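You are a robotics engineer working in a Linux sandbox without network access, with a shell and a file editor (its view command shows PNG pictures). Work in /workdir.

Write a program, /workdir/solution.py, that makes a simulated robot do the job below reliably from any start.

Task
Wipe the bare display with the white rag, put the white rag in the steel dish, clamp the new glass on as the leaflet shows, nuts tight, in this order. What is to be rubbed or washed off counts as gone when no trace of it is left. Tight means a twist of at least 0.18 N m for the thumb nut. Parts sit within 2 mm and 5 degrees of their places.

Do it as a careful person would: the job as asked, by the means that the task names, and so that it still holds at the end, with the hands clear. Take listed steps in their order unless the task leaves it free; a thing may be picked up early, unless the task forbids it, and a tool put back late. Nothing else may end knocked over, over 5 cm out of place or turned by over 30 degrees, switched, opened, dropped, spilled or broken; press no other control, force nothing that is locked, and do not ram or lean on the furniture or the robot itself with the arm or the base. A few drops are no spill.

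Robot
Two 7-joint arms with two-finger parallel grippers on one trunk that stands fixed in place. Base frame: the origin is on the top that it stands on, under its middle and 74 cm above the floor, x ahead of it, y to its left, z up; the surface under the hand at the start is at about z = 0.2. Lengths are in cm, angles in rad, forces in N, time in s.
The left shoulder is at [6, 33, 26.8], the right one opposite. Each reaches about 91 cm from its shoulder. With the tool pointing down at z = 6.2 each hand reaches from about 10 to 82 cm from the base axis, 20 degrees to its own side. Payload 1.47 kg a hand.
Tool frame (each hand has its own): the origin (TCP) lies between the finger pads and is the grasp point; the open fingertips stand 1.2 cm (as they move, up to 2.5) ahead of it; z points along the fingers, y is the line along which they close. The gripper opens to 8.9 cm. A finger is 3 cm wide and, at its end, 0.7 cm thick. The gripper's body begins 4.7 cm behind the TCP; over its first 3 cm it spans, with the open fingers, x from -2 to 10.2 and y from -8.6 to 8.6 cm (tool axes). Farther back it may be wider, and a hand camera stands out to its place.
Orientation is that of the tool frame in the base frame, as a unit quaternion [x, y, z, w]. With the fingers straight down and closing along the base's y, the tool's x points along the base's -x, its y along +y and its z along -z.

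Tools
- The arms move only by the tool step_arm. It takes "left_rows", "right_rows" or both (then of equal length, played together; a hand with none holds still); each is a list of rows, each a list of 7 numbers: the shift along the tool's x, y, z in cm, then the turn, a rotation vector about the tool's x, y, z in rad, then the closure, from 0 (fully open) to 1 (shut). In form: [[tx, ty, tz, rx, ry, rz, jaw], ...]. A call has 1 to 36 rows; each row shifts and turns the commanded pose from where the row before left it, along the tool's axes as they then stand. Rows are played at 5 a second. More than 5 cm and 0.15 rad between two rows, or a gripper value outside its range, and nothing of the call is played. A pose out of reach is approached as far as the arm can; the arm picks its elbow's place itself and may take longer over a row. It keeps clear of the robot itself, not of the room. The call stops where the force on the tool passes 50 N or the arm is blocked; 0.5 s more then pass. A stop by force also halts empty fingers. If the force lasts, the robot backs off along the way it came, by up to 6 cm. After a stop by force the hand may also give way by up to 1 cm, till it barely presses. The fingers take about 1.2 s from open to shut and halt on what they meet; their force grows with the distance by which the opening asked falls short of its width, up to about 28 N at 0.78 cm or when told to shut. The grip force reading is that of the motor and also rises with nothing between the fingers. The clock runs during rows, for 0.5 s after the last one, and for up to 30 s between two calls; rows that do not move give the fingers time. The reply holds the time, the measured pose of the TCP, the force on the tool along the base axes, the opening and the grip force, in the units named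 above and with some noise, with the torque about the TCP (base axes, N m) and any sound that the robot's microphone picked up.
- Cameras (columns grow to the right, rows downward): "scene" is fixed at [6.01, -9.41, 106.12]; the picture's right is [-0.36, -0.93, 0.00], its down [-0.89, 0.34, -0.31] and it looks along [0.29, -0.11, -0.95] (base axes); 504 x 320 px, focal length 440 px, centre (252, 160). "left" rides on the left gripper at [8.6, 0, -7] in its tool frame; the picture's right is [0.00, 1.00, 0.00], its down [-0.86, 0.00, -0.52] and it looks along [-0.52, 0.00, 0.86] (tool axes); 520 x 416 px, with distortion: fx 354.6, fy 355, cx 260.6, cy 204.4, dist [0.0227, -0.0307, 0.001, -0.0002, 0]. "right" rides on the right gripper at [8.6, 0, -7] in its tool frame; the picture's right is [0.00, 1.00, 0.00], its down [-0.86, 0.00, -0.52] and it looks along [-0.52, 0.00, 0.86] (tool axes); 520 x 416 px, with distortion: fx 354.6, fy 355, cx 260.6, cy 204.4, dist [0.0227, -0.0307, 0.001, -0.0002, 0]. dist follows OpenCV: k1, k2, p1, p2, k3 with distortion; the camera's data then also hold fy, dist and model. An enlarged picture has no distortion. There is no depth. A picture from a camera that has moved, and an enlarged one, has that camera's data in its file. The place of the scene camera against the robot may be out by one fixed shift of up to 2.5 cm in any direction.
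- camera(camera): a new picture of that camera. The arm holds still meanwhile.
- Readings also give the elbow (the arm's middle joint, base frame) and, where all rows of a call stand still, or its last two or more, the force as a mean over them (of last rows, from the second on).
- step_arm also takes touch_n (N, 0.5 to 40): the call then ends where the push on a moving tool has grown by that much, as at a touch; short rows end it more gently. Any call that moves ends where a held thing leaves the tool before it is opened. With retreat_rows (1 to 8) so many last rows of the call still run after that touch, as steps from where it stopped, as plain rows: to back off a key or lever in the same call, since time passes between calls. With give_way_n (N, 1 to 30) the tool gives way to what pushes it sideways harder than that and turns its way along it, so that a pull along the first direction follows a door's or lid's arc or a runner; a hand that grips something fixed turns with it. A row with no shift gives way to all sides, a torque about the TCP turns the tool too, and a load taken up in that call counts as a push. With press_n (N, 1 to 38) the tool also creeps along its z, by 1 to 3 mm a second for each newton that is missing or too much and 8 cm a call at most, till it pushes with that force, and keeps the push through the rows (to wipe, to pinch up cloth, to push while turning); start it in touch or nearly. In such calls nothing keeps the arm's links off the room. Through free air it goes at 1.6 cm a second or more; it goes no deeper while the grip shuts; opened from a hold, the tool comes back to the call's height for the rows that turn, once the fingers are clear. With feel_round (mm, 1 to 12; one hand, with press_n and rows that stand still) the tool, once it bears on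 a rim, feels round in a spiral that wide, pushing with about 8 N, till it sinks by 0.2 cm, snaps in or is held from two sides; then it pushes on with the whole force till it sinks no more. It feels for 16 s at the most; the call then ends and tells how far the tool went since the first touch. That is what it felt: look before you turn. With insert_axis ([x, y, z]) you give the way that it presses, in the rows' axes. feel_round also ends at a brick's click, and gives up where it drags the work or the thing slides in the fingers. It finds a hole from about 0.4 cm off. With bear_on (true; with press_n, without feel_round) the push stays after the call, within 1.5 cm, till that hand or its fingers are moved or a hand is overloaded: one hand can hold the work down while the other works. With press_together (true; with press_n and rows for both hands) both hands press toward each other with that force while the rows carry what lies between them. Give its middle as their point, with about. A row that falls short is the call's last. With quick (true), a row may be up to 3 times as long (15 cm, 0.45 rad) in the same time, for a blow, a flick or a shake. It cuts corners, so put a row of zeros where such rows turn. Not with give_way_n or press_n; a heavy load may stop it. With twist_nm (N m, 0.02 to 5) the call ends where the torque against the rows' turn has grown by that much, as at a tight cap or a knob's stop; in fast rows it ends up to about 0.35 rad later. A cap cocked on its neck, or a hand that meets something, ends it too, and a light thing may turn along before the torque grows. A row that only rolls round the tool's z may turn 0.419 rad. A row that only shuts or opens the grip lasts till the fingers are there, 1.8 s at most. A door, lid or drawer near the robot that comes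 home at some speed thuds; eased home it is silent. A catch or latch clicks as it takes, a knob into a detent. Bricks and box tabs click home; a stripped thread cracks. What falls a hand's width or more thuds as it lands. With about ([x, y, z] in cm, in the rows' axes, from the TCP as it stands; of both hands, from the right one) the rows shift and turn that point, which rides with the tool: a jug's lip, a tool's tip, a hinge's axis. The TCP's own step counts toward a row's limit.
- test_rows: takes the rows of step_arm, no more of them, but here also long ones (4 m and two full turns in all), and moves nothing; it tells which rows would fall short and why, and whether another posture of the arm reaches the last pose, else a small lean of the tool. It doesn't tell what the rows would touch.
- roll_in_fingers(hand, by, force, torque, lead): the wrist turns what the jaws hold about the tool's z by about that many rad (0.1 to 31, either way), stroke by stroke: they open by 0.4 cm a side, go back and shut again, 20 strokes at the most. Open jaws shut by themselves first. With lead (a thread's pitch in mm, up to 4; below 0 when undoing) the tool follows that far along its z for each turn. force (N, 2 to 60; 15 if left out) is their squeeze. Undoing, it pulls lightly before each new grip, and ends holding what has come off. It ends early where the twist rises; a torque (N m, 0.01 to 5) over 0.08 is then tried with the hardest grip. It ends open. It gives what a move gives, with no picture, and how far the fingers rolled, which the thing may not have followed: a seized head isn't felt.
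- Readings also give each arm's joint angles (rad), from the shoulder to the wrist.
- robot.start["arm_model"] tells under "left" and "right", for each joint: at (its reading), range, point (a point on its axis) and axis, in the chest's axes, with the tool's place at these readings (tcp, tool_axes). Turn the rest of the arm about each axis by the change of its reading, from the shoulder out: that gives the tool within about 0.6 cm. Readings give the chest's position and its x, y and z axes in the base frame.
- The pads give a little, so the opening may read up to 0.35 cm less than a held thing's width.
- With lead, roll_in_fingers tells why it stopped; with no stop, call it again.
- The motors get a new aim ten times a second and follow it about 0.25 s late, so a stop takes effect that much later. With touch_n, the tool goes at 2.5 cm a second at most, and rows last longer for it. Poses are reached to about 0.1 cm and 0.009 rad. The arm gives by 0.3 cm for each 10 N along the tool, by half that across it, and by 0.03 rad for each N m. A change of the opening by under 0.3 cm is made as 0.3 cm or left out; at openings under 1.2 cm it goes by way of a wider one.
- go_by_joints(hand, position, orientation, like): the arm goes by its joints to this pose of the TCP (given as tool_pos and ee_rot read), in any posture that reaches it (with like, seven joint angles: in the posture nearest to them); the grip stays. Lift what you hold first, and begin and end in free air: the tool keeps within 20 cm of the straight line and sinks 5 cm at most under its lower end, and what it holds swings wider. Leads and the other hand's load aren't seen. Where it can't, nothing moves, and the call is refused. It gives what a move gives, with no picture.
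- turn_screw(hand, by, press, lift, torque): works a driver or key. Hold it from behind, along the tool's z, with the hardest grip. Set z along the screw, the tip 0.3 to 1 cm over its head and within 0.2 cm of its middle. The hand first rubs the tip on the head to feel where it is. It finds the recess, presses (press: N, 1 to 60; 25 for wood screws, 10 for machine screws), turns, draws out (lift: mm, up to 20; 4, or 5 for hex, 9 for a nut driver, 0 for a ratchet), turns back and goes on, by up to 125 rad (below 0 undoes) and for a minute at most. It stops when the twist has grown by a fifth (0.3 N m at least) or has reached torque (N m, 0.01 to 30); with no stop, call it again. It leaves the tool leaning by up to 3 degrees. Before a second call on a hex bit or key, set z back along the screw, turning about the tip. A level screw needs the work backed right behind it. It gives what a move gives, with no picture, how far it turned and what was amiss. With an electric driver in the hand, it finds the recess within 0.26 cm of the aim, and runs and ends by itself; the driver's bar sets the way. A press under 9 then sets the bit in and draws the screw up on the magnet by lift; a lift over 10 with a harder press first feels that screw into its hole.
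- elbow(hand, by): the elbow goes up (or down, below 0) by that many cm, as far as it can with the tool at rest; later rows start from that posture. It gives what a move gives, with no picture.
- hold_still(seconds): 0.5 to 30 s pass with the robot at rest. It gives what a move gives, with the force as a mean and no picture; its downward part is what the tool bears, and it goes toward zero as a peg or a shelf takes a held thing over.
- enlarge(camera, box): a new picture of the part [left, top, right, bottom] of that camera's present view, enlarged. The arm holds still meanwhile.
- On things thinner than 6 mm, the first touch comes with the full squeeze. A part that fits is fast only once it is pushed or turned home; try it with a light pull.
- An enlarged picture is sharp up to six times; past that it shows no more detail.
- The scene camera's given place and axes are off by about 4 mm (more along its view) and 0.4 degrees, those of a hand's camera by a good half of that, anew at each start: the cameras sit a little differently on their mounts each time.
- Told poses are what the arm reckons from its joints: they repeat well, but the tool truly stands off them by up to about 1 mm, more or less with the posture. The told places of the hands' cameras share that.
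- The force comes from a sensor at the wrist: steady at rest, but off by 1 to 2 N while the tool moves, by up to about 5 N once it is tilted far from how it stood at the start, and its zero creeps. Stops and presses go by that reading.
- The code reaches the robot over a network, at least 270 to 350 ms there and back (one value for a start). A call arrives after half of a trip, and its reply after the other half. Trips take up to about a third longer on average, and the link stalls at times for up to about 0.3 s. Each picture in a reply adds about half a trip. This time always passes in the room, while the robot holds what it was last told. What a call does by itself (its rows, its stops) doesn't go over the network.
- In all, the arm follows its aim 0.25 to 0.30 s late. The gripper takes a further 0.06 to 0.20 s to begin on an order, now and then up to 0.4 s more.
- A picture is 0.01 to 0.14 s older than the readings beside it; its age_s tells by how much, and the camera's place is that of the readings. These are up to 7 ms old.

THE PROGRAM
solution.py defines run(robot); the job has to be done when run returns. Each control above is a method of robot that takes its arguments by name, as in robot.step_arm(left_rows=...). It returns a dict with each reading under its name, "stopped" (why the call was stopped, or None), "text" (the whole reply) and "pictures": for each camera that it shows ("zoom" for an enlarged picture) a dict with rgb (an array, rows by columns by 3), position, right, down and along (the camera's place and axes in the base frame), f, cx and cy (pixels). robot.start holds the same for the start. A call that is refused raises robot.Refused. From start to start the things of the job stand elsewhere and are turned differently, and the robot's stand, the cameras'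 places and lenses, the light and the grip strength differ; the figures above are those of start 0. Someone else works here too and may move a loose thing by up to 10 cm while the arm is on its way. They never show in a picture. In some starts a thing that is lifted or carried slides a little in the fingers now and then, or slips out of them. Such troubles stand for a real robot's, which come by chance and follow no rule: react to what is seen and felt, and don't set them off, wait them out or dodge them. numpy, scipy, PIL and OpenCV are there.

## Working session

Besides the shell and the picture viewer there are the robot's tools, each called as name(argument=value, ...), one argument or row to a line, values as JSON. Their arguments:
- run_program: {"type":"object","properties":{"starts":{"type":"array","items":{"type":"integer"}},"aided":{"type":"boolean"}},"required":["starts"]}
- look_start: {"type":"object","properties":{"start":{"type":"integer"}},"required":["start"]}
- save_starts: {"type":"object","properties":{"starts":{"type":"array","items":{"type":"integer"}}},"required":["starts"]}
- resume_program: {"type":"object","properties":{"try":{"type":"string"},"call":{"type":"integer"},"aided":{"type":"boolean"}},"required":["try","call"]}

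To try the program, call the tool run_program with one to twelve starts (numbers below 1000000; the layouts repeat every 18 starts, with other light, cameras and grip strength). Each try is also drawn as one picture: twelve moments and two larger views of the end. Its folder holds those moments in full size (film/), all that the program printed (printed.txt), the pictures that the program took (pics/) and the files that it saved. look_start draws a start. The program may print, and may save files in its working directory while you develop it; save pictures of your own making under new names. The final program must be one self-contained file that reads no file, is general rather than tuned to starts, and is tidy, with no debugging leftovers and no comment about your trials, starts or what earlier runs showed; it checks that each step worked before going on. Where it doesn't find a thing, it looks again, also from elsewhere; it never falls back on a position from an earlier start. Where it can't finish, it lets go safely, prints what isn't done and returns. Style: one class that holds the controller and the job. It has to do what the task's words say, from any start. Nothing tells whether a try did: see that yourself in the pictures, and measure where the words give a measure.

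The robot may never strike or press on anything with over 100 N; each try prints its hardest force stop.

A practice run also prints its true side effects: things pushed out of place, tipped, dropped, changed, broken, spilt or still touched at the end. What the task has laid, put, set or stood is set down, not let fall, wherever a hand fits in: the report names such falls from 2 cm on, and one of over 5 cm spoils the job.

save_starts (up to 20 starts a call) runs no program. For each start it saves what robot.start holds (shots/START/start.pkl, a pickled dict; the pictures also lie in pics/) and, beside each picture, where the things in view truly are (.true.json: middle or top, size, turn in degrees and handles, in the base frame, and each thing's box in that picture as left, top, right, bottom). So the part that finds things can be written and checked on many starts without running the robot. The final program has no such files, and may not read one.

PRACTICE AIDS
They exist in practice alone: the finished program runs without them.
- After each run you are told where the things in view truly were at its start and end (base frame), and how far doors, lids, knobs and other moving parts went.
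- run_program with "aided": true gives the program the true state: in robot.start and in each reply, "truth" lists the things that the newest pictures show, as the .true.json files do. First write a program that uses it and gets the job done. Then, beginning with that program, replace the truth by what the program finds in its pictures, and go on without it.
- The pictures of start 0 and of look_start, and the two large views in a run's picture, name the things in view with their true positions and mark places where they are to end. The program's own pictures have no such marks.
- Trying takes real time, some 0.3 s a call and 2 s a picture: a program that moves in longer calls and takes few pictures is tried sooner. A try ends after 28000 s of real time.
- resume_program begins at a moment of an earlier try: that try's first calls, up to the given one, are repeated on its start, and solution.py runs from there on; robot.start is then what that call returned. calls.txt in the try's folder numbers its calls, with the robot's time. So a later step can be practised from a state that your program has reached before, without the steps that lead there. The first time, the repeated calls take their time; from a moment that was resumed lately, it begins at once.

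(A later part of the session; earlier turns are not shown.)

View /workdir/dev/m.png

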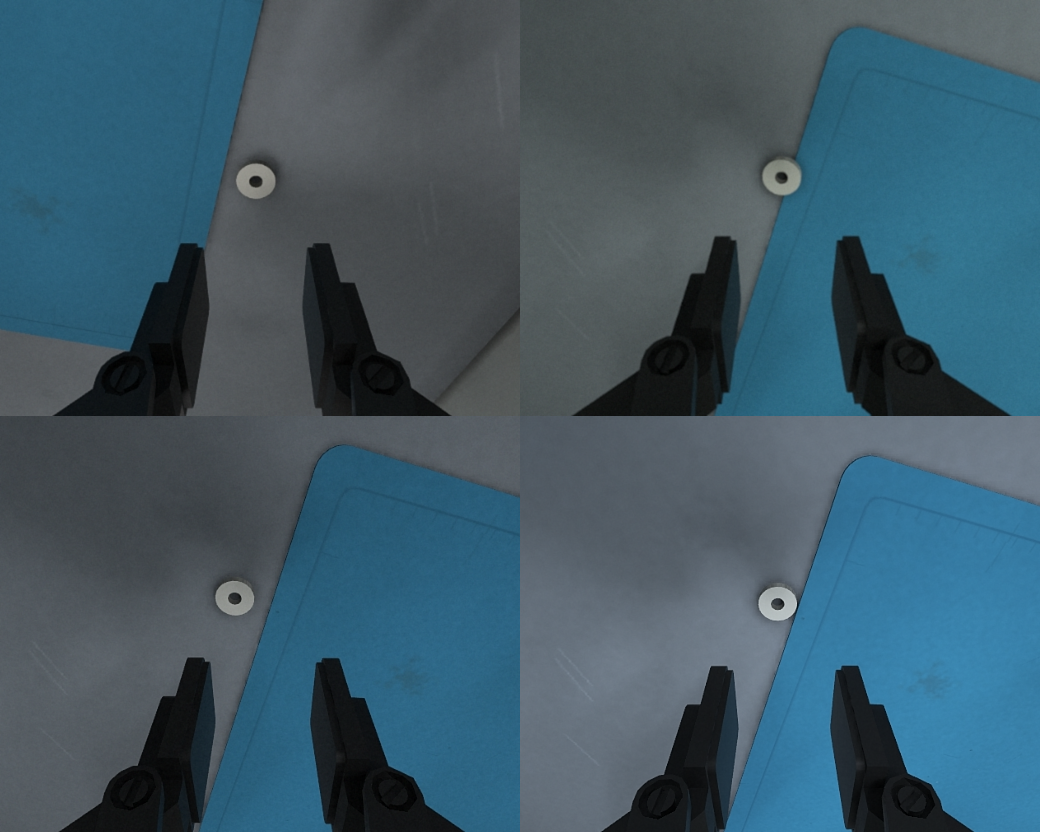

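```bash
cd /workdir && wc -l src/*.py && cat src/a_head.py src/b_geom.py src/b_parts.py
```

```text
   39 src/a_head.py
   93 src/b_geom.py
   80 src/b_parts.py
  313 src/b_sight.py
  303 src/c_motion.py
  169 src/d_vision.py
   86 src/e_plan.py
  158 src/f_handle.py
  175 src/g_job.py
 1416 total
"""Wipe a phone display, put the rag away and clamp a new cover glass onto the display.

Lengths are in cm and angles in rad. Poses are 4 x 4 matrices in the base frame. A part's own
frame lies in the middle of its underside, x along its length. The jig's frame lies in the
middle of its red bed, x toward the fixed black guide.
"""
import itertools
from types import SimpleNamespace as Record

import cv2
import numpy as np
from scipy.ndimage import distance_transform_edt
from scipy.spatial.transform import Rotation

HANDS = ("left", "right")

# The robot. An arm is "upright" (wrist nearer to the shoulder than the tool, long reach) or
# "folded" (wrist beyond the tool), which lets it work close to its own column.
ARMS = (("right", "folded"), ("left", "upright"), ("right", "upright"))
FULL_OPENING = 8.89
COLUMN_RADIUS = 7.5
HOVER = 9.8             # height of the TCP at which fingers and load pass over the studs
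WALL_FROM_JIG = 62.0    # free room to the right of the jig
PARKING = {ARMS[0]: (14.0, -57.0, 11.0), ARMS[1]: (28.0, 48.0, 22.0), ARMS[2]: (28.0, -56.0, 30.0)}

# The bench.
MAT = 0.2                           # height of the blue mat over the table
MAT_TINT = np.array([-0.70, 0.19])  # its log(red / green) and log(blue / green) in white light
BENCH = (0.0, -86.0, 66.0, 44.0)    # the part of the table that is searched: x, y to x, y
LOOKOUTS = ((34.0, 0.0, 32.0), (34.0, 23.0, 32.0), (35.0, -46.0, 32.0), (35.0, -22.0, 32.0))
MORE_LOOKOUTS = ((30.0, -62.0, 26.0), (44.0, -58.0, 28.0), (22.0, -8.0, 24.0), (42.0, 8.0, 28.0))
LEAFLET = Record(width=42.0, height=26.7, slope=np.radians(63))

# The jig.
JIG_TOP = 1.4
JIG_MARK = np.array([(x, y, 0.0) for x in (4.2, 4.6, 5.0) for y in (3.8, 4.1, 4.4)])  # its orange triangle
GUIDE_ALONG = 6.515
STUD = Record(along=9.6, tip=5.7, pitch_mm=1.0)
TIGHT_NUT = Record(seat=4.2, torque=0.27)


def wrap(angle):
    return (angle + np.pi) % (2 * np.pi) - np.pi


def frame(position=(0, 0, 0), turn=(0, 0, 0)):
    """The pose with this position and rotation vector."""
    pose = np.eye(4)
    pose[:3, :3] = cv2.Rodrigues(np.array(turn, float))[0]
    pose[:3, 3] = position
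    return pose


def level(x, y, z, heading=0.0):
    """The pose of something that lies flat."""
    return frame((x, y, z), (0, 0, heading))


def pointing_down(x, y, z, heading):
    """A tool pose with the fingers down and the hand's camera on the side of heading."""
    return level(x, y, z, heading) @ frame(turn=(np.pi, 0, 0))


def lifted(pose, by):
    return frame((0, 0, by)) @ pose


def at_height(pose, z):
    return lifted(pose, z - pose[2, 3])


def heading_of(pose):
    return float(np.arctan2(pose[1, 0], pose[0, 0]))


def flat(pose):
    return level(*pose[:3, 3], heading_of(pose))


def tilt_of(pose):
    return float(np.arccos(min(1.0, abs(pose[2, 2]))))


def turn_of(pose):
    return Rotation.from_matrix(pose[:3, :3]).as_rotvec()


def inverse(pose):
    return np.linalg.inv(pose)


def apply(pose, points):
    return np.asarray(points, float) @ pose[:3, :3].T + pose[:3, 3]


def apart(a, b):
    """The level distance between two poses."""
    return float(np.hypot(*(a[:2, 3] - b[:2, 3])))


def distance_to(outline, points):
    """How far level points lie outside an outline; below zero within it."""
    corners = np.reshape(outline, (-1, 2))
    sides = np.roll(corners, -1, 0) - corners
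    ways = points[..., None, :] - corners
    share = np.clip((ways * sides).sum(-1) / np.maximum((sides ** 2).sum(-1), 1e-9), 0, 1)
    distance = np.linalg.norm(ways - share[..., None] * sides, axis=-1).min(-1)
    crosses = (ways[..., 1] < 0) != (ways[..., 1] < sides[:, 1])
    ahead = (ways[..., 0] * sides[:, 1] < ways[..., 1] * sides[:, 0]) == (sides[:, 1] > 0)
    return np.where((crosses & ahead).sum(-1) % 2, -distance, distance)


def fingertip(opening):
    """How far the fingertips stand ahead of the TCP; they swing on links of 5.5 cm."""
    return np.sqrt(5.5 ** 2 - (3.5465 - (FULL_OPENING - opening) / 2) ** 2) - 3.004


def mounted(view, mount):
    """The camera's true pose, given how it sits off its told place on the tool."""
    return view.tool @ mount @ inverse(view.tool) @ view.told


def project(view, points, camera=None):
    """The pixels at which points of the base frame are seen."""
    seen = apply(inverse(view.camera if camera is None else camera), points)
    depth = np.maximum(seen[..., 2], 0.1)
    x, y = seen[..., 0] / depth, seen[..., 1] / depth
    k1, k2, p1, p2, k3 = view.lens
    r = np.minimum(x * x + y * y, 1.2)
    scale = 1 + r * (k1 + r * (k2 + r * k3))
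    bent = [x * scale + 2 * p1 * x * y + p2 * (r + 2 * x * x), y * scale + p1 * (r + 2 * y * y) + 2 * p2 * x * y]
    return np.stack(bent, -1) * view.focal + view.centre


# ---------------------------------------------------------------------- the parts


def slab(length, width, radius=0.0, x=0.0):
    """The corners of a rounded rectangle, anticlockwise."""
    corners = []
    for quarter, (sx, sy) in enumerate(((1, 1), (-1, 1), (-1, -1), (1, -1))):
        for angle in (quarter + np.linspace(0, 1, 5 if radius else 1)) * np.pi / 2:
            corners.append((x + sx * (length / 2 - radius) + radius * np.cos(angle),
                            sy * (width / 2 - radius) + radius * np.sin(angle)))
    return np.array(corners)


def disc(diameter, x=0.0, y=0.0, sides=32):
    angles = np.arange(sides) * 2 * np.pi / sides
    return np.c_[np.cos(angles), np.sin(angles)] * diameter / 2 / np.cos(np.pi / sides) + (x, y)


def bore(diameter, x=0.0, y=0.0):
    return disc(diameter, x, y, 16)[::-1]


def along_edge(corners, z):
    """Points on a polygon at height z, each with the direction that leads out of it."""
    points, normals = [], []
    for start, end in zip(corners, np.roll(corners, -1, 0)):
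        length = np.linalg.norm(end - start)
        count = int(np.ceil(length / 0.4))
        for share in (np.arange(count) + 0.5) / count:
            points.append((*(start + share * (end - start)), z))
            normals.append(((end - start)[1] / length, (start - end)[0] / length, 0.0))
    return np.array(points), np.array(normals)


def make_kind(name, colour, outline, height, marks=(), **more):
    """What is known of one kind of thing.

    To see it: marks, further edges on its top; patches, the colours and shapes by which it is found;
    wall, how far down its sides reach; channels, the mixes of red, green and blue that show its edges;
    period, the turn after which it looks the same (0 if it is round); rests, the height at which it lies;
    sure, the merit from which a sighting counts; squeezed, its other shape in the fingers.
    To handle it: held, its width between the fingers; bite, how far over its underside the fingertips
    stay; offsets, how far off its middle it may be taken, the best first; entry, the height at which
    it meets the jig; home, the height under which it has gone in; seat, the height at which it ends.
    """
    edges = [along_edge(corners, height) for corners in (outline, *marks)]
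    points, normals = (np.concatenate(part) for part in zip(*edges))
    size = (*np.ptp(outline, axis=0), height)
    kind = Record(name=name, outline=outline, size=size, points=points, normals=normals, rim=len(edges[0][0]),
                  patches=[(colour, [outline, *marks])], wall=height, channels=np.eye(3), period=np.pi, rests=MAT,
                  sure=1.4, squeezed=None, soft=False, held=size[1], offsets=(0.0, 1.5, -1.5))
    vars(kind).update(more)
    return kind


PHONE = slab(12.4, 5.7, 0.6)
TAB = slab(0.6, 3.04, x=-5.77)
FORK = np.array([(-1.62, -3.4), (1.62, -3.4), (1.62, -2.88), (0.26, -2.88),
                 (0.26, 2.88), (1.62, 2.88), (1.62, 3.4), (-1.62, 3.4)])

BED = make_kind("jig", "red", slab(11.2, 4.6), 0.4, rests=JIG_TOP, wall=0.0, channels=np.array([[1.0], [-1], [0]]))
RAG = make_kind("rag", "cloth", disc(5.4), 2.2, period=0, soft=True, sure=1.6, held=0.95, bite=0.6, offsets=(0.0,))
SPREAD_RAG = make_kind("rag", "cloth", slab(8.0, 6.4), 1.0, soft=True, sure=1.6, held=0.95, bite=0.15, offsets=(0.0,))
DISH = make_kind("dish", "grey", slab(12.5, 10.0, 1.3), 2.2, sure=1.1)
GUIDE = make_kind("end guide", "blue", FORK, 1.2, [bore(0.55, -0.69, y) for y in (-2, 2)], period=2 * np.pi,
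                  sure=1.2, bite=0.3, offsets=(0.0,), entry=2.6, home=1.8, seat=JIG_TOP)
DISPLAY = make_kind("display", "black", PHONE, 0.3, [TAB], patches=[("black", [PHONE]), ("orange", [TAB])],
                    period=2 * np.pi, rests=1.3, sure=1.05, bite=-0.18, entry=2.6, home=2.25, seat=1.8)
GLASS = make_kind("glass", "white", PHONE, 0.2, [slab(10.4, 5.08)[::-1]], rests=1.3, bite=-0.27,
                  entry=2.6, home=2.47, seat=2.1)
PAD = make_kind("pad", "red", slab(12.2, 5.5, 0.6), 0.75, bite=0.15, entry=2.6, home=2.44, seat=2.27,
                squeezed=make_kind("pad", "red", slab(12.2, 5.35, 0.6), 0.75))
PLATE = make_kind("pressure plate", "dark", slab(22.0, 5.0), 0.8, [bore(0.74, x) for x in (-STUD.along, STUD.along)],
                  bite=0.15, offsets=(2.4, -2.4, 4.0, -4.0, 5.5, -5.5, 7.0, -7.0), entry=STUD.tip, home=3.3, seat=2.9)
WASHER = make_kind("washer", "white", disc(2.0), 0.5, [bore(0.67)], period=0, sure=1.35, bite=0.08,
                   offsets=(0.0, 0.7, -0.7), entry=STUD.tip, home=4.1, seat=3.7)
NUT = make_kind("nut", "brass", disc(2.67), 1.4, [bore(0.68)], period=0, wall=1.0, sure=1.1, held=2.7, bite=0.3,
                offsets=(0.0, 0.7, -0.7), entry=STUD.tip, home=5.2, seat=4.8)
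```

```bash
cd /workdir && cat src/b_sight.py
```

```text
# ---------------------------------------------------------------------- pictures


def ramp(value, low, high):
    return np.clip((value - low) / (high - low), 0, 1)


def sample(image, pixels):
    """The image's values at these pixels; 0 outside."""
    flat = np.asarray(pixels, np.float32)
    if flat.ndim != 3:
        flat = flat.reshape(-1, 1, 2)
    values = np.concatenate([cv2.remap(image, flat[first:first + 30000], None, cv2.INTER_LINEAR)
                             for first in range(0, len(flat), 30000)])
    return values.reshape(np.shape(pixels)[:-1] + image.shape[2:])


def tints(rgb):
    """log(red / green), log(blue / green) and log(green) of each pixel."""
    red, green, blue = np.log(cv2.GaussianBlur(rgb, (0, 0), 0.8) + 4).transpose(2, 0, 1)
    return red - green, blue - green, green


def colour_cast(rgb):
    """The camera's tint, judged by the mat; None if too little of the mat shows."""
    red, blue, green = tints(rgb)
    mat = (red < -0.4) & (blue > 0) & (blue < 0.42) & (green > 3.5)
    return np.array([np.median(red[mat]), np.median(blue[mat])]) - MAT_TINT if mat.mean() > 0.15 else None


def colour_maps(view):
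    """For each colour by which things are told apart, how much each pixel has of it (0 to 1)."""
    red, blue, green = tints(view.rgb)
    red, blue = red - np.float32(view.cast[0]), blue - np.float32(view.cast[1])
    small = cv2.resize(np.where(view.free > 0, green, np.median(green)), None, fx=0.25, fy=0.25)
    ground = cv2.medianBlur((small * 40).astype(np.uint8), 41).astype(np.float32) / 40
    light = green - cv2.resize(ground, green.shape[::-1])
    span = int(np.clip(2.5 * view.focal[0] / view.camera[2, 3], 15, 70)) | 1
    shade = green - cv2.resize(cv2.morphologyEx(small, cv2.MORPH_CLOSE, np.ones((span, span))), green.shape[::-1])
    grey = ramp(np.hypot(red, blue), 0.5, 0.25)
    azure = ramp(blue + 0.27 * red, 0.08, 0.2)
    return {"red": ramp(red, 0.35, 0.7) * ramp(blue, -0.85, -0.6),
            "brass": ramp(blue, -0.35, -0.6) * ramp(red, 0.7, 0.55),
            "orange": ramp(red, 0.3, 0.55) * ramp(blue, -0.5, -0.75),
            "blue": azure * ramp(light, -1.6, -1.2),
            "mat": ramp(red, -0.3, -0.55) * (1 - azure),
            "grey": grey * ramp(light, -0.9, -0.5),
            "cloth": grey * ramp(red - blue, 0.04, 0.11) * ramp(light, -0.9, -0.5),
            "white": grey * ramp(light, 0.0, 0.3),
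            "dark": grey * ramp(shade, -0.35, -0.75),
            "black": ramp(shade, -0.8, -1.5)}


def hide(view, points):
    """Take what a solid with these corners covers out of the view."""
    ahead = apply(inverse(view.camera), points)[:, 2] > 1.0
    if ahead.sum() > 2:
        pixels = np.clip(project(view, np.asarray(points)[ahead]), -5000, 5000)
        cv2.fillConvexPoly(view.free, cv2.convexHull(pixels.astype(np.int32)), 0.0)


def from_above(views, colour, z, window, cell):
    """A colour's map on the level z, merged from the views. What none of them shows is filled in."""
    x, y = np.meshgrid(np.arange(window[0], window[2], cell), np.arange(window[1], window[3], cell))
    points = np.stack([x, y, np.full_like(x, z)], -1)
    total, weights = np.zeros(x.shape, np.float32), np.zeros(x.shape, np.float32)
    for view in views:
        pixels = project(view, points)
        distance = np.linalg.norm(points - view.camera[:3, 3], axis=-1)
        weight = (sample(view.free, pixels) > 0.99) * (40 / distance).astype(np.float32) ** 8
        total += weight * sample(view.colours[colour], pixels)
        weights += weight
    nearest = distance_transform_edt(weights == 0, return_distances=False, return_indices=True)
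    return (total / np.maximum(weights, 1e-6))[tuple(nearest)]


def stencil(polygons, heading, cell):
    """A filter that gives the mean just inside a shape less the mean just outside it."""
    half = int((max(np.linalg.norm(corners, axis=1).max() for corners in polygons) + 1) / cell)
    fine = np.zeros((4 * (2 * half + 1),) * 2, np.uint8)
    turn = level(0, 0, 0, heading)[:2, :2]
    cv2.fillPoly(fine, [np.round(((corners @ turn.T / cell + half) * 4 + 1.5) * 8).astype(np.int32)
                        for corners in polygons], 1, shift=3)
    bands = []
    for region, start, end in ((fine, 0.04, 0.7), (1 - fine, 0.15, 0.7)):
        depth = cv2.distanceTransform(region, cv2.DIST_L2, 3) * cell / 4
        band = cv2.resize(((depth > start) & (depth < end)).astype(np.float32), None, fx=0.25, fy=0.25,
                          interpolation=cv2.INTER_AREA)
        bands.append(band / band.sum())
    return bands[0] - bands[1]


def matches(views, patches, z, headings, window, cell, most):
    """The level poses at which coloured shapes match the views best, as (score, pose)."""
    maps = [from_above(views, colour, z, window, cell) for colour, _ in patches]
    best, turns = np.full(maps[0].shape, -1.0, np.float32), np.zeros(maps[0].shape)
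    for heading in headings:
        score = sum(cv2.filter2D(value, -1, stencil(polygons, heading, cell), borderType=cv2.BORDER_REPLICATE)
                    for value, (_, polygons) in zip(maps, patches)) / len(patches)
        turns[score > best] = heading
        best = np.maximum(best, score)
    found = []
    for _ in range(most):
        row, column = np.unravel_index(best.argmax(), best.shape)
        found.append((float(best[row, column]),
                      level(window[0] + column * cell, window[1] + row * cell, z, turns[row, column])))
        cv2.circle(best, (int(column), int(row)), int(1.8 / cell), -1.0, -1)
    return found


def visible_edges(view, kind, pose):
    """The points of a thing's edges that the camera sees, in its own frame, with their directions.

    Where a side shows, its foot is the outline and its top a crease, which is fainter.
    """
    points, normals = kind.points.copy(), kind.normals
    towards = apply(inverse(pose), view.camera[:3, 3]) - points
    lean = (towards * normals).sum(1) / np.linalg.norm(towards, axis=1)
    side = lean * kind.wall * pixels_per_cm(view, pose) * (np.arange(len(points)) < kind.rim)
    crease = side > 2.5
    points[(side > 0) & ~crease, 2] -= kind.wall
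    feet = points[crease] - (0, 0, kind.wall)
    return np.r_[points, feet], np.r_[normals, normals[crease]], np.r_[crease, np.zeros(len(feet), bool)]


def edge_pixels(view, pose, points, normals):
    """Where edge points are seen, and the direction across the edge in the picture."""
    pixels = project(view, apply(pose, points))
    along = project(view, apply(pose, points + 0.01 * np.cross((0, 0, 1), normals))) - pixels
    return pixels, along[:, ::-1] * (1, -1) / np.linalg.norm(along, axis=1, keepdims=True)


def pixels_per_cm(view, pose):
    return view.focal[0] / max(apply(inverse(view.camera), pose[:3, 3])[2], 3.0)


def best_of(view, kind, pose, moves, blur):
    """Of the pose's variants, the one whose edges lie on the most edges of the picture."""
    points, normals, crease = visible_edges(view, kind, pose)
    across = edge_pixels(view, pose, points, normals)[1]
    sigma = max(1.0, blur * pixels_per_cm(view, pose))
    smooth = cv2.GaussianBlur(view.rgb, (0, 0), sigma)
    scale = sigma * 2.5 / (smooth.mean(2, keepdims=True) + 15) * view.free[..., None]
    right, down = (cv2.Sobel(smooth, -1, dx, 1 - dx, scale=1 / 8) * scale for dx in (1, 0))
    poses = pose @ np.array(moves)
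    pixels = project(view, points @ poses[:, :3, :3].transpose(0, 2, 1) + poses[:, None, :3, 3])
    step = np.linalg.norm(sample(right, pixels) * across[:, :1] + sample(down, pixels) * across[:, 1:], axis=-1)
    return poses[(step / (step + 0.4) @ np.where(crease, 0.5, 1.0)).argmax()]


def find_edges(view, kind, pose, reach):
    """Look across each model edge for the picture's edge, up to reach cm away."""
    points, normals, crease = visible_edges(view, kind, pose)
    pixels, across = edge_pixels(view, pose, points, normals)
    reach = max(1.5, reach * pixels_per_cm(view, pose))
    offsets = np.arange(-np.ceil(reach) - 2, np.ceil(reach) + 2.1, 0.5)
    lines = pixels[:, None] + offsets[None, :, None] * across[:, None]
    aside = across[:, None, ::-1] * (1, -1)
    profile = sum(sample(view.smooth, lines + shift * aside) for shift in (-1.5, 0, 1.5)) / 3
    step = np.linalg.norm((profile[:, 4:] - profile[:, :-4]) @ kind.channels, axis=-1)
    step /= profile.mean((1, 2))[:, None] + 15
    offsets = offsets[2:-2]
    peak = (step[:, 1:-1] >= step[:, :-2]) & (step[:, 1:-1] > step[:, 2:])
    merit = peak * np.sqrt(step[:, 1:-1]) * np.exp(-(offsets[1:-1] / reach) ** 2)
    rows, at = np.arange(len(points)), merit.argmax(1) + 1
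    before, top, after = (step[rows, at + shift] for shift in (-1, 0, 1))
    offset = offsets[at] + 0.25 * (before - after) / np.minimum(before - 2 * top + after, -1e-6)
    seen = sample(view.free, lines).min(1) > 0.99
    strength = seen * (merit.max(1) > 0) * ramp(top, 0.04, 0.25) * np.where(crease, 0.4, 1.0)
    return Record(points=points, across=across, found=pixels + offset[:, None] * across, offset=offset,
                  weight=strength, seen=seen, crease=crease)


def misfit(view, pose, edges, camera=None):
    return ((project(view, apply(pose, edges.points), camera) - edges.found) * edges.across).sum(1)


def adjust(errors, weights, values, spread, slack):
    """Robust least squares for values that are expected within spread of zero."""
    for _ in range(3):
        error = errors(values)
        slopes = np.transpose([(errors(values + 1e-4 * unit) - error) / 1e-4 for unit in np.eye(len(values))])
        weight = weights / (1 + (error / slack) ** 2) ** 2 / slack ** 2 / 4
        values = values - np.linalg.solve(slopes.T * weight @ slopes + np.diag(spread ** -2.0),
                                          slopes.T @ (weight * error) + values / spread ** 2)
    return values


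def fit(views, kind, guess, spread, start=None):
    """Refine a thing's pose on the views' edges. spread: how far off the guess may be (x, y, z, turns).

    Returns the pose, the share of its edges in view and the share of those that the pictures bear out.
    """
    def pose_of(values):
        return guess @ frame(values[:3], values[3:])

    offset = np.eye(4) if start is None else inverse(guess) @ start
    values, scale = np.r_[offset[:3, 3], turn_of(offset)], pixels_per_cm(views[0], guess)
    for reach in (0.25, 0.15, 0.08, 0.05):
        edges = [find_edges(view, kind, pose_of(values), reach) for view in views]
        values = adjust(lambda v: np.concatenate([misfit(view, pose_of(v), e) for view, e in zip(views, edges)]),
                        np.concatenate([e.weight for e in edges]), values, np.array(spread),
                        max(0.7, 0.5 * reach * scale))
    edges = [find_edges(view, kind, pose_of(values), 0.05) for view in views]
    seen = np.concatenate([e.seen[~e.crease] for e in edges])
    borne = np.concatenate([((e.weight > 0.2) & (np.abs(e.offset) < max(1.0, 0.05 * scale)))[~e.crease]
                            for e in edges])
    return Record(kind=kind, pose=pose_of(values), seen=seen.mean(), support=borne.sum() / max(seen.sum(), 1))


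def rags_in(views, window, z):
    """Patches of cloth of the rag's size, folded or spread."""
    cloth = from_above(views, "cloth", z + 1.3, window, 0.2)
    mask = cv2.morphologyEx((cloth > 0.6).astype(np.uint8), cv2.MORPH_OPEN, np.ones((7, 7)))
    found = []
    for outline in cv2.findContours(mask, cv2.RETR_EXTERNAL, cv2.CHAIN_APPROX_NONE)[0]:
        middle, sides, degrees = cv2.minAreaRect(outline)
        area = cv2.contourArea(outline) * 0.2 ** 2
        if 12 < area < 75 and max(sides) * 0.2 < 13:
            pose = level(*(np.array(middle) * 0.2 + window[:2]), z, np.radians(degrees + 90 * (sides[1] > sides[0])))
            rim = apply(pose, np.c_[slab(max(sides) * 0.2, min(sides) * 0.2, 1.0), np.full(20, 1.3)])
            found.append(Record(kind=SPREAD_RAG if area > 31 else RAG, pose=pose, area=area,
                                score=cloth[cv2.fillPoly(0 * mask, [outline], 1) > 0].mean(),
                                support=area / np.prod(sides) / 0.2 ** 2,
                                seen=max(sample(view.free, project(view, rim)).mean() for view in views)))
    return [patch for patch in found if patch.seen > 0.7]


def sightings(views, kind, near=None, reach=None, most=1, any_turn=True):
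    """The likeliest places of a kind of thing, anywhere on the bench or within reach of a pose."""
    window, cell, z = BENCH, 0.2, kind.rests
    if near is not None:
        half = reach + np.hypot(*kind.size[:2]) / 2 + 1
        window, z = (*(near[:2, 3] - half), *(near[:2, 3] + half)), near[2, 3]
        cell = float(np.clip(half / 90, 0.06, 0.2))
    if kind.soft:
        return rags_in(views, window, z)
    step = 0.5 / max(kind.size)
    if not kind.period:
        headings = [0.0]
    else:
        headings = np.arange(0, kind.period, step) if any_turn else heading_of(near) + np.arange(-3, 4) * step
    found = []
    for score, pose in matches(views, kind.patches, z + kind.size[2], headings, window, cell, most):
        pose = at_height(pose, z)
        view = min(views, key=lambda v: 100 * (1 - find_edges(v, kind, pose, 0.1).seen.mean())
                   + np.linalg.norm(v.camera[:3, 3] - pose[:3, 3]))
        found.append(fit([view], kind, pose, (0.3, 0.3, 0.15, 0.02, 0.02, 0.1)))
        found[-1].score = score
    return found


def refound(view, kind, last):
    """A thing's pose by its edges alone, close to where it last was; for when glare hides its colour."""
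    shifts = np.arange(-0.72, 0.73, 0.12)
    moves = [level(x, y, 0, turn) for x in shifts for y in shifts for turn in ((-0.03, 0, 0.03) if kind.period else (0,))]
    return fit([view], kind, best_of(view, kind, last, moves, 0.08), (0.3, 0.3, 0.15, 0.02, 0.02, 0.05))


def face_of(views, pose):
    """The brightness of the display's face, 20 cells a cm. The darkest view counts, which removes glare."""
    x, y = np.meshgrid(np.arange(-5.2, 5.6, 0.05), np.arange(-2.5, 2.5, 0.05))
    faces = []
    for view in views:
        pixels = project(view, apply(refound(view, DISPLAY, pose).pose, np.stack([x, y, 0 * x + DISPLAY.size[2]], -1)))
        faces.append(np.where(sample(view.free, pixels) > 0.99, sample(view.rgb.mean(2), pixels), 255))
    return np.min([cv2.GaussianBlur(face.astype(np.float32), (0, 0), 3) for face in faces], 0)


def smear_left(before, after):
    """How much of the smear's mottled pattern still shows on the face where it shows most (0 to 1)."""
    plain = cv2.erode(((before < 90) & (after < 45)).astype(np.float32), np.ones((17, 17)))

    def mean(values, reach):
        return cv2.GaussianBlur(plain * values, (0, 0), reach)

    old, new = (face - mean(face, 4) / (mean(1, 4) + 1e-6) for face in (before, after))
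    shared, whole, fresh = mean(old * new, 12), mean(old * old, 12), mean(new * new, 12)
    return float((np.maximum(shared, 0) ** 3 / (whole + 0.3 * whole.mean() + 0.01) ** 2 / (fresh + 0.01)).max())


def held_pose(view, kind, expected):
    """How a thing sits between the fingers, where it may have slid or tipped."""
    about = frame((*apply(inverse(expected), view.tool[:3, 3])[:2], kind.size[2] / 2))
    rolls = (0,) if kind.period else (-0.24, -0.12, 0, 0.12, 0.24)
    pitches = np.arange(-5, 6) * min(0.06, 0.3 / kind.size[0])
    moves = [frame((x, 0, z)) @ about @ frame(turn=(roll, pitch, 0)) @ inverse(about)
             for x in np.arange(-1, 1.01, 0.1) for z in (-0.4, -0.2, 0, 0.2) for pitch in pitches for roll in rolls]
    spread = (0.5, 0.15, 0.15, 0.02 if kind.period else 0.1, 0.1, 0.02)
    found = [fit([view], kind, expected, spread, start) for start in (None, best_of(view, kind, expected, moves, 0.05))]
    return found[1] if found[1].support > found[0].support + 0.03 else found[0]


def calibrate(views, bed):
    """From views of the jig's bed from opposite sides: where it lies and how the camera sits on the hand."""
    def unpack(values):
        return bed @ level(values[0], values[1], 0, values[2]), frame(values[3:6], values[6:])

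    def errors(values):
        pose, mount = unpack(values)
        return np.concatenate([misfit(view, pose, e, mounted(view, mount)) for view, e in zip(views, edges)])

    values, spread = np.zeros(9), np.array([1.0, 1.0, 0.1, 0.3, 0.3, 0.3, 0.006, 0.006, 0.006])
    edges = [find_edges(view, BED, sightings([view], BED, bed, 2.0, any_turn=False)[0].pose, 0.05) for view in views]
    for slack in (20.0, 6.0, 2.0, 0.7):
        values = adjust(errors, np.concatenate([e.weight for e in edges]), values, spread, slack)
        for view in views:
            view.camera = mounted(view, unpack(values)[1])
        edges = [find_edges(view, BED, unpack(values)[0], min(0.4, slack / 10)) for view in views]
    agree = np.abs(errors(values))[np.concatenate([e.seen for e in edges])] < 1.5
    return *unpack(values), agree.mean()
```

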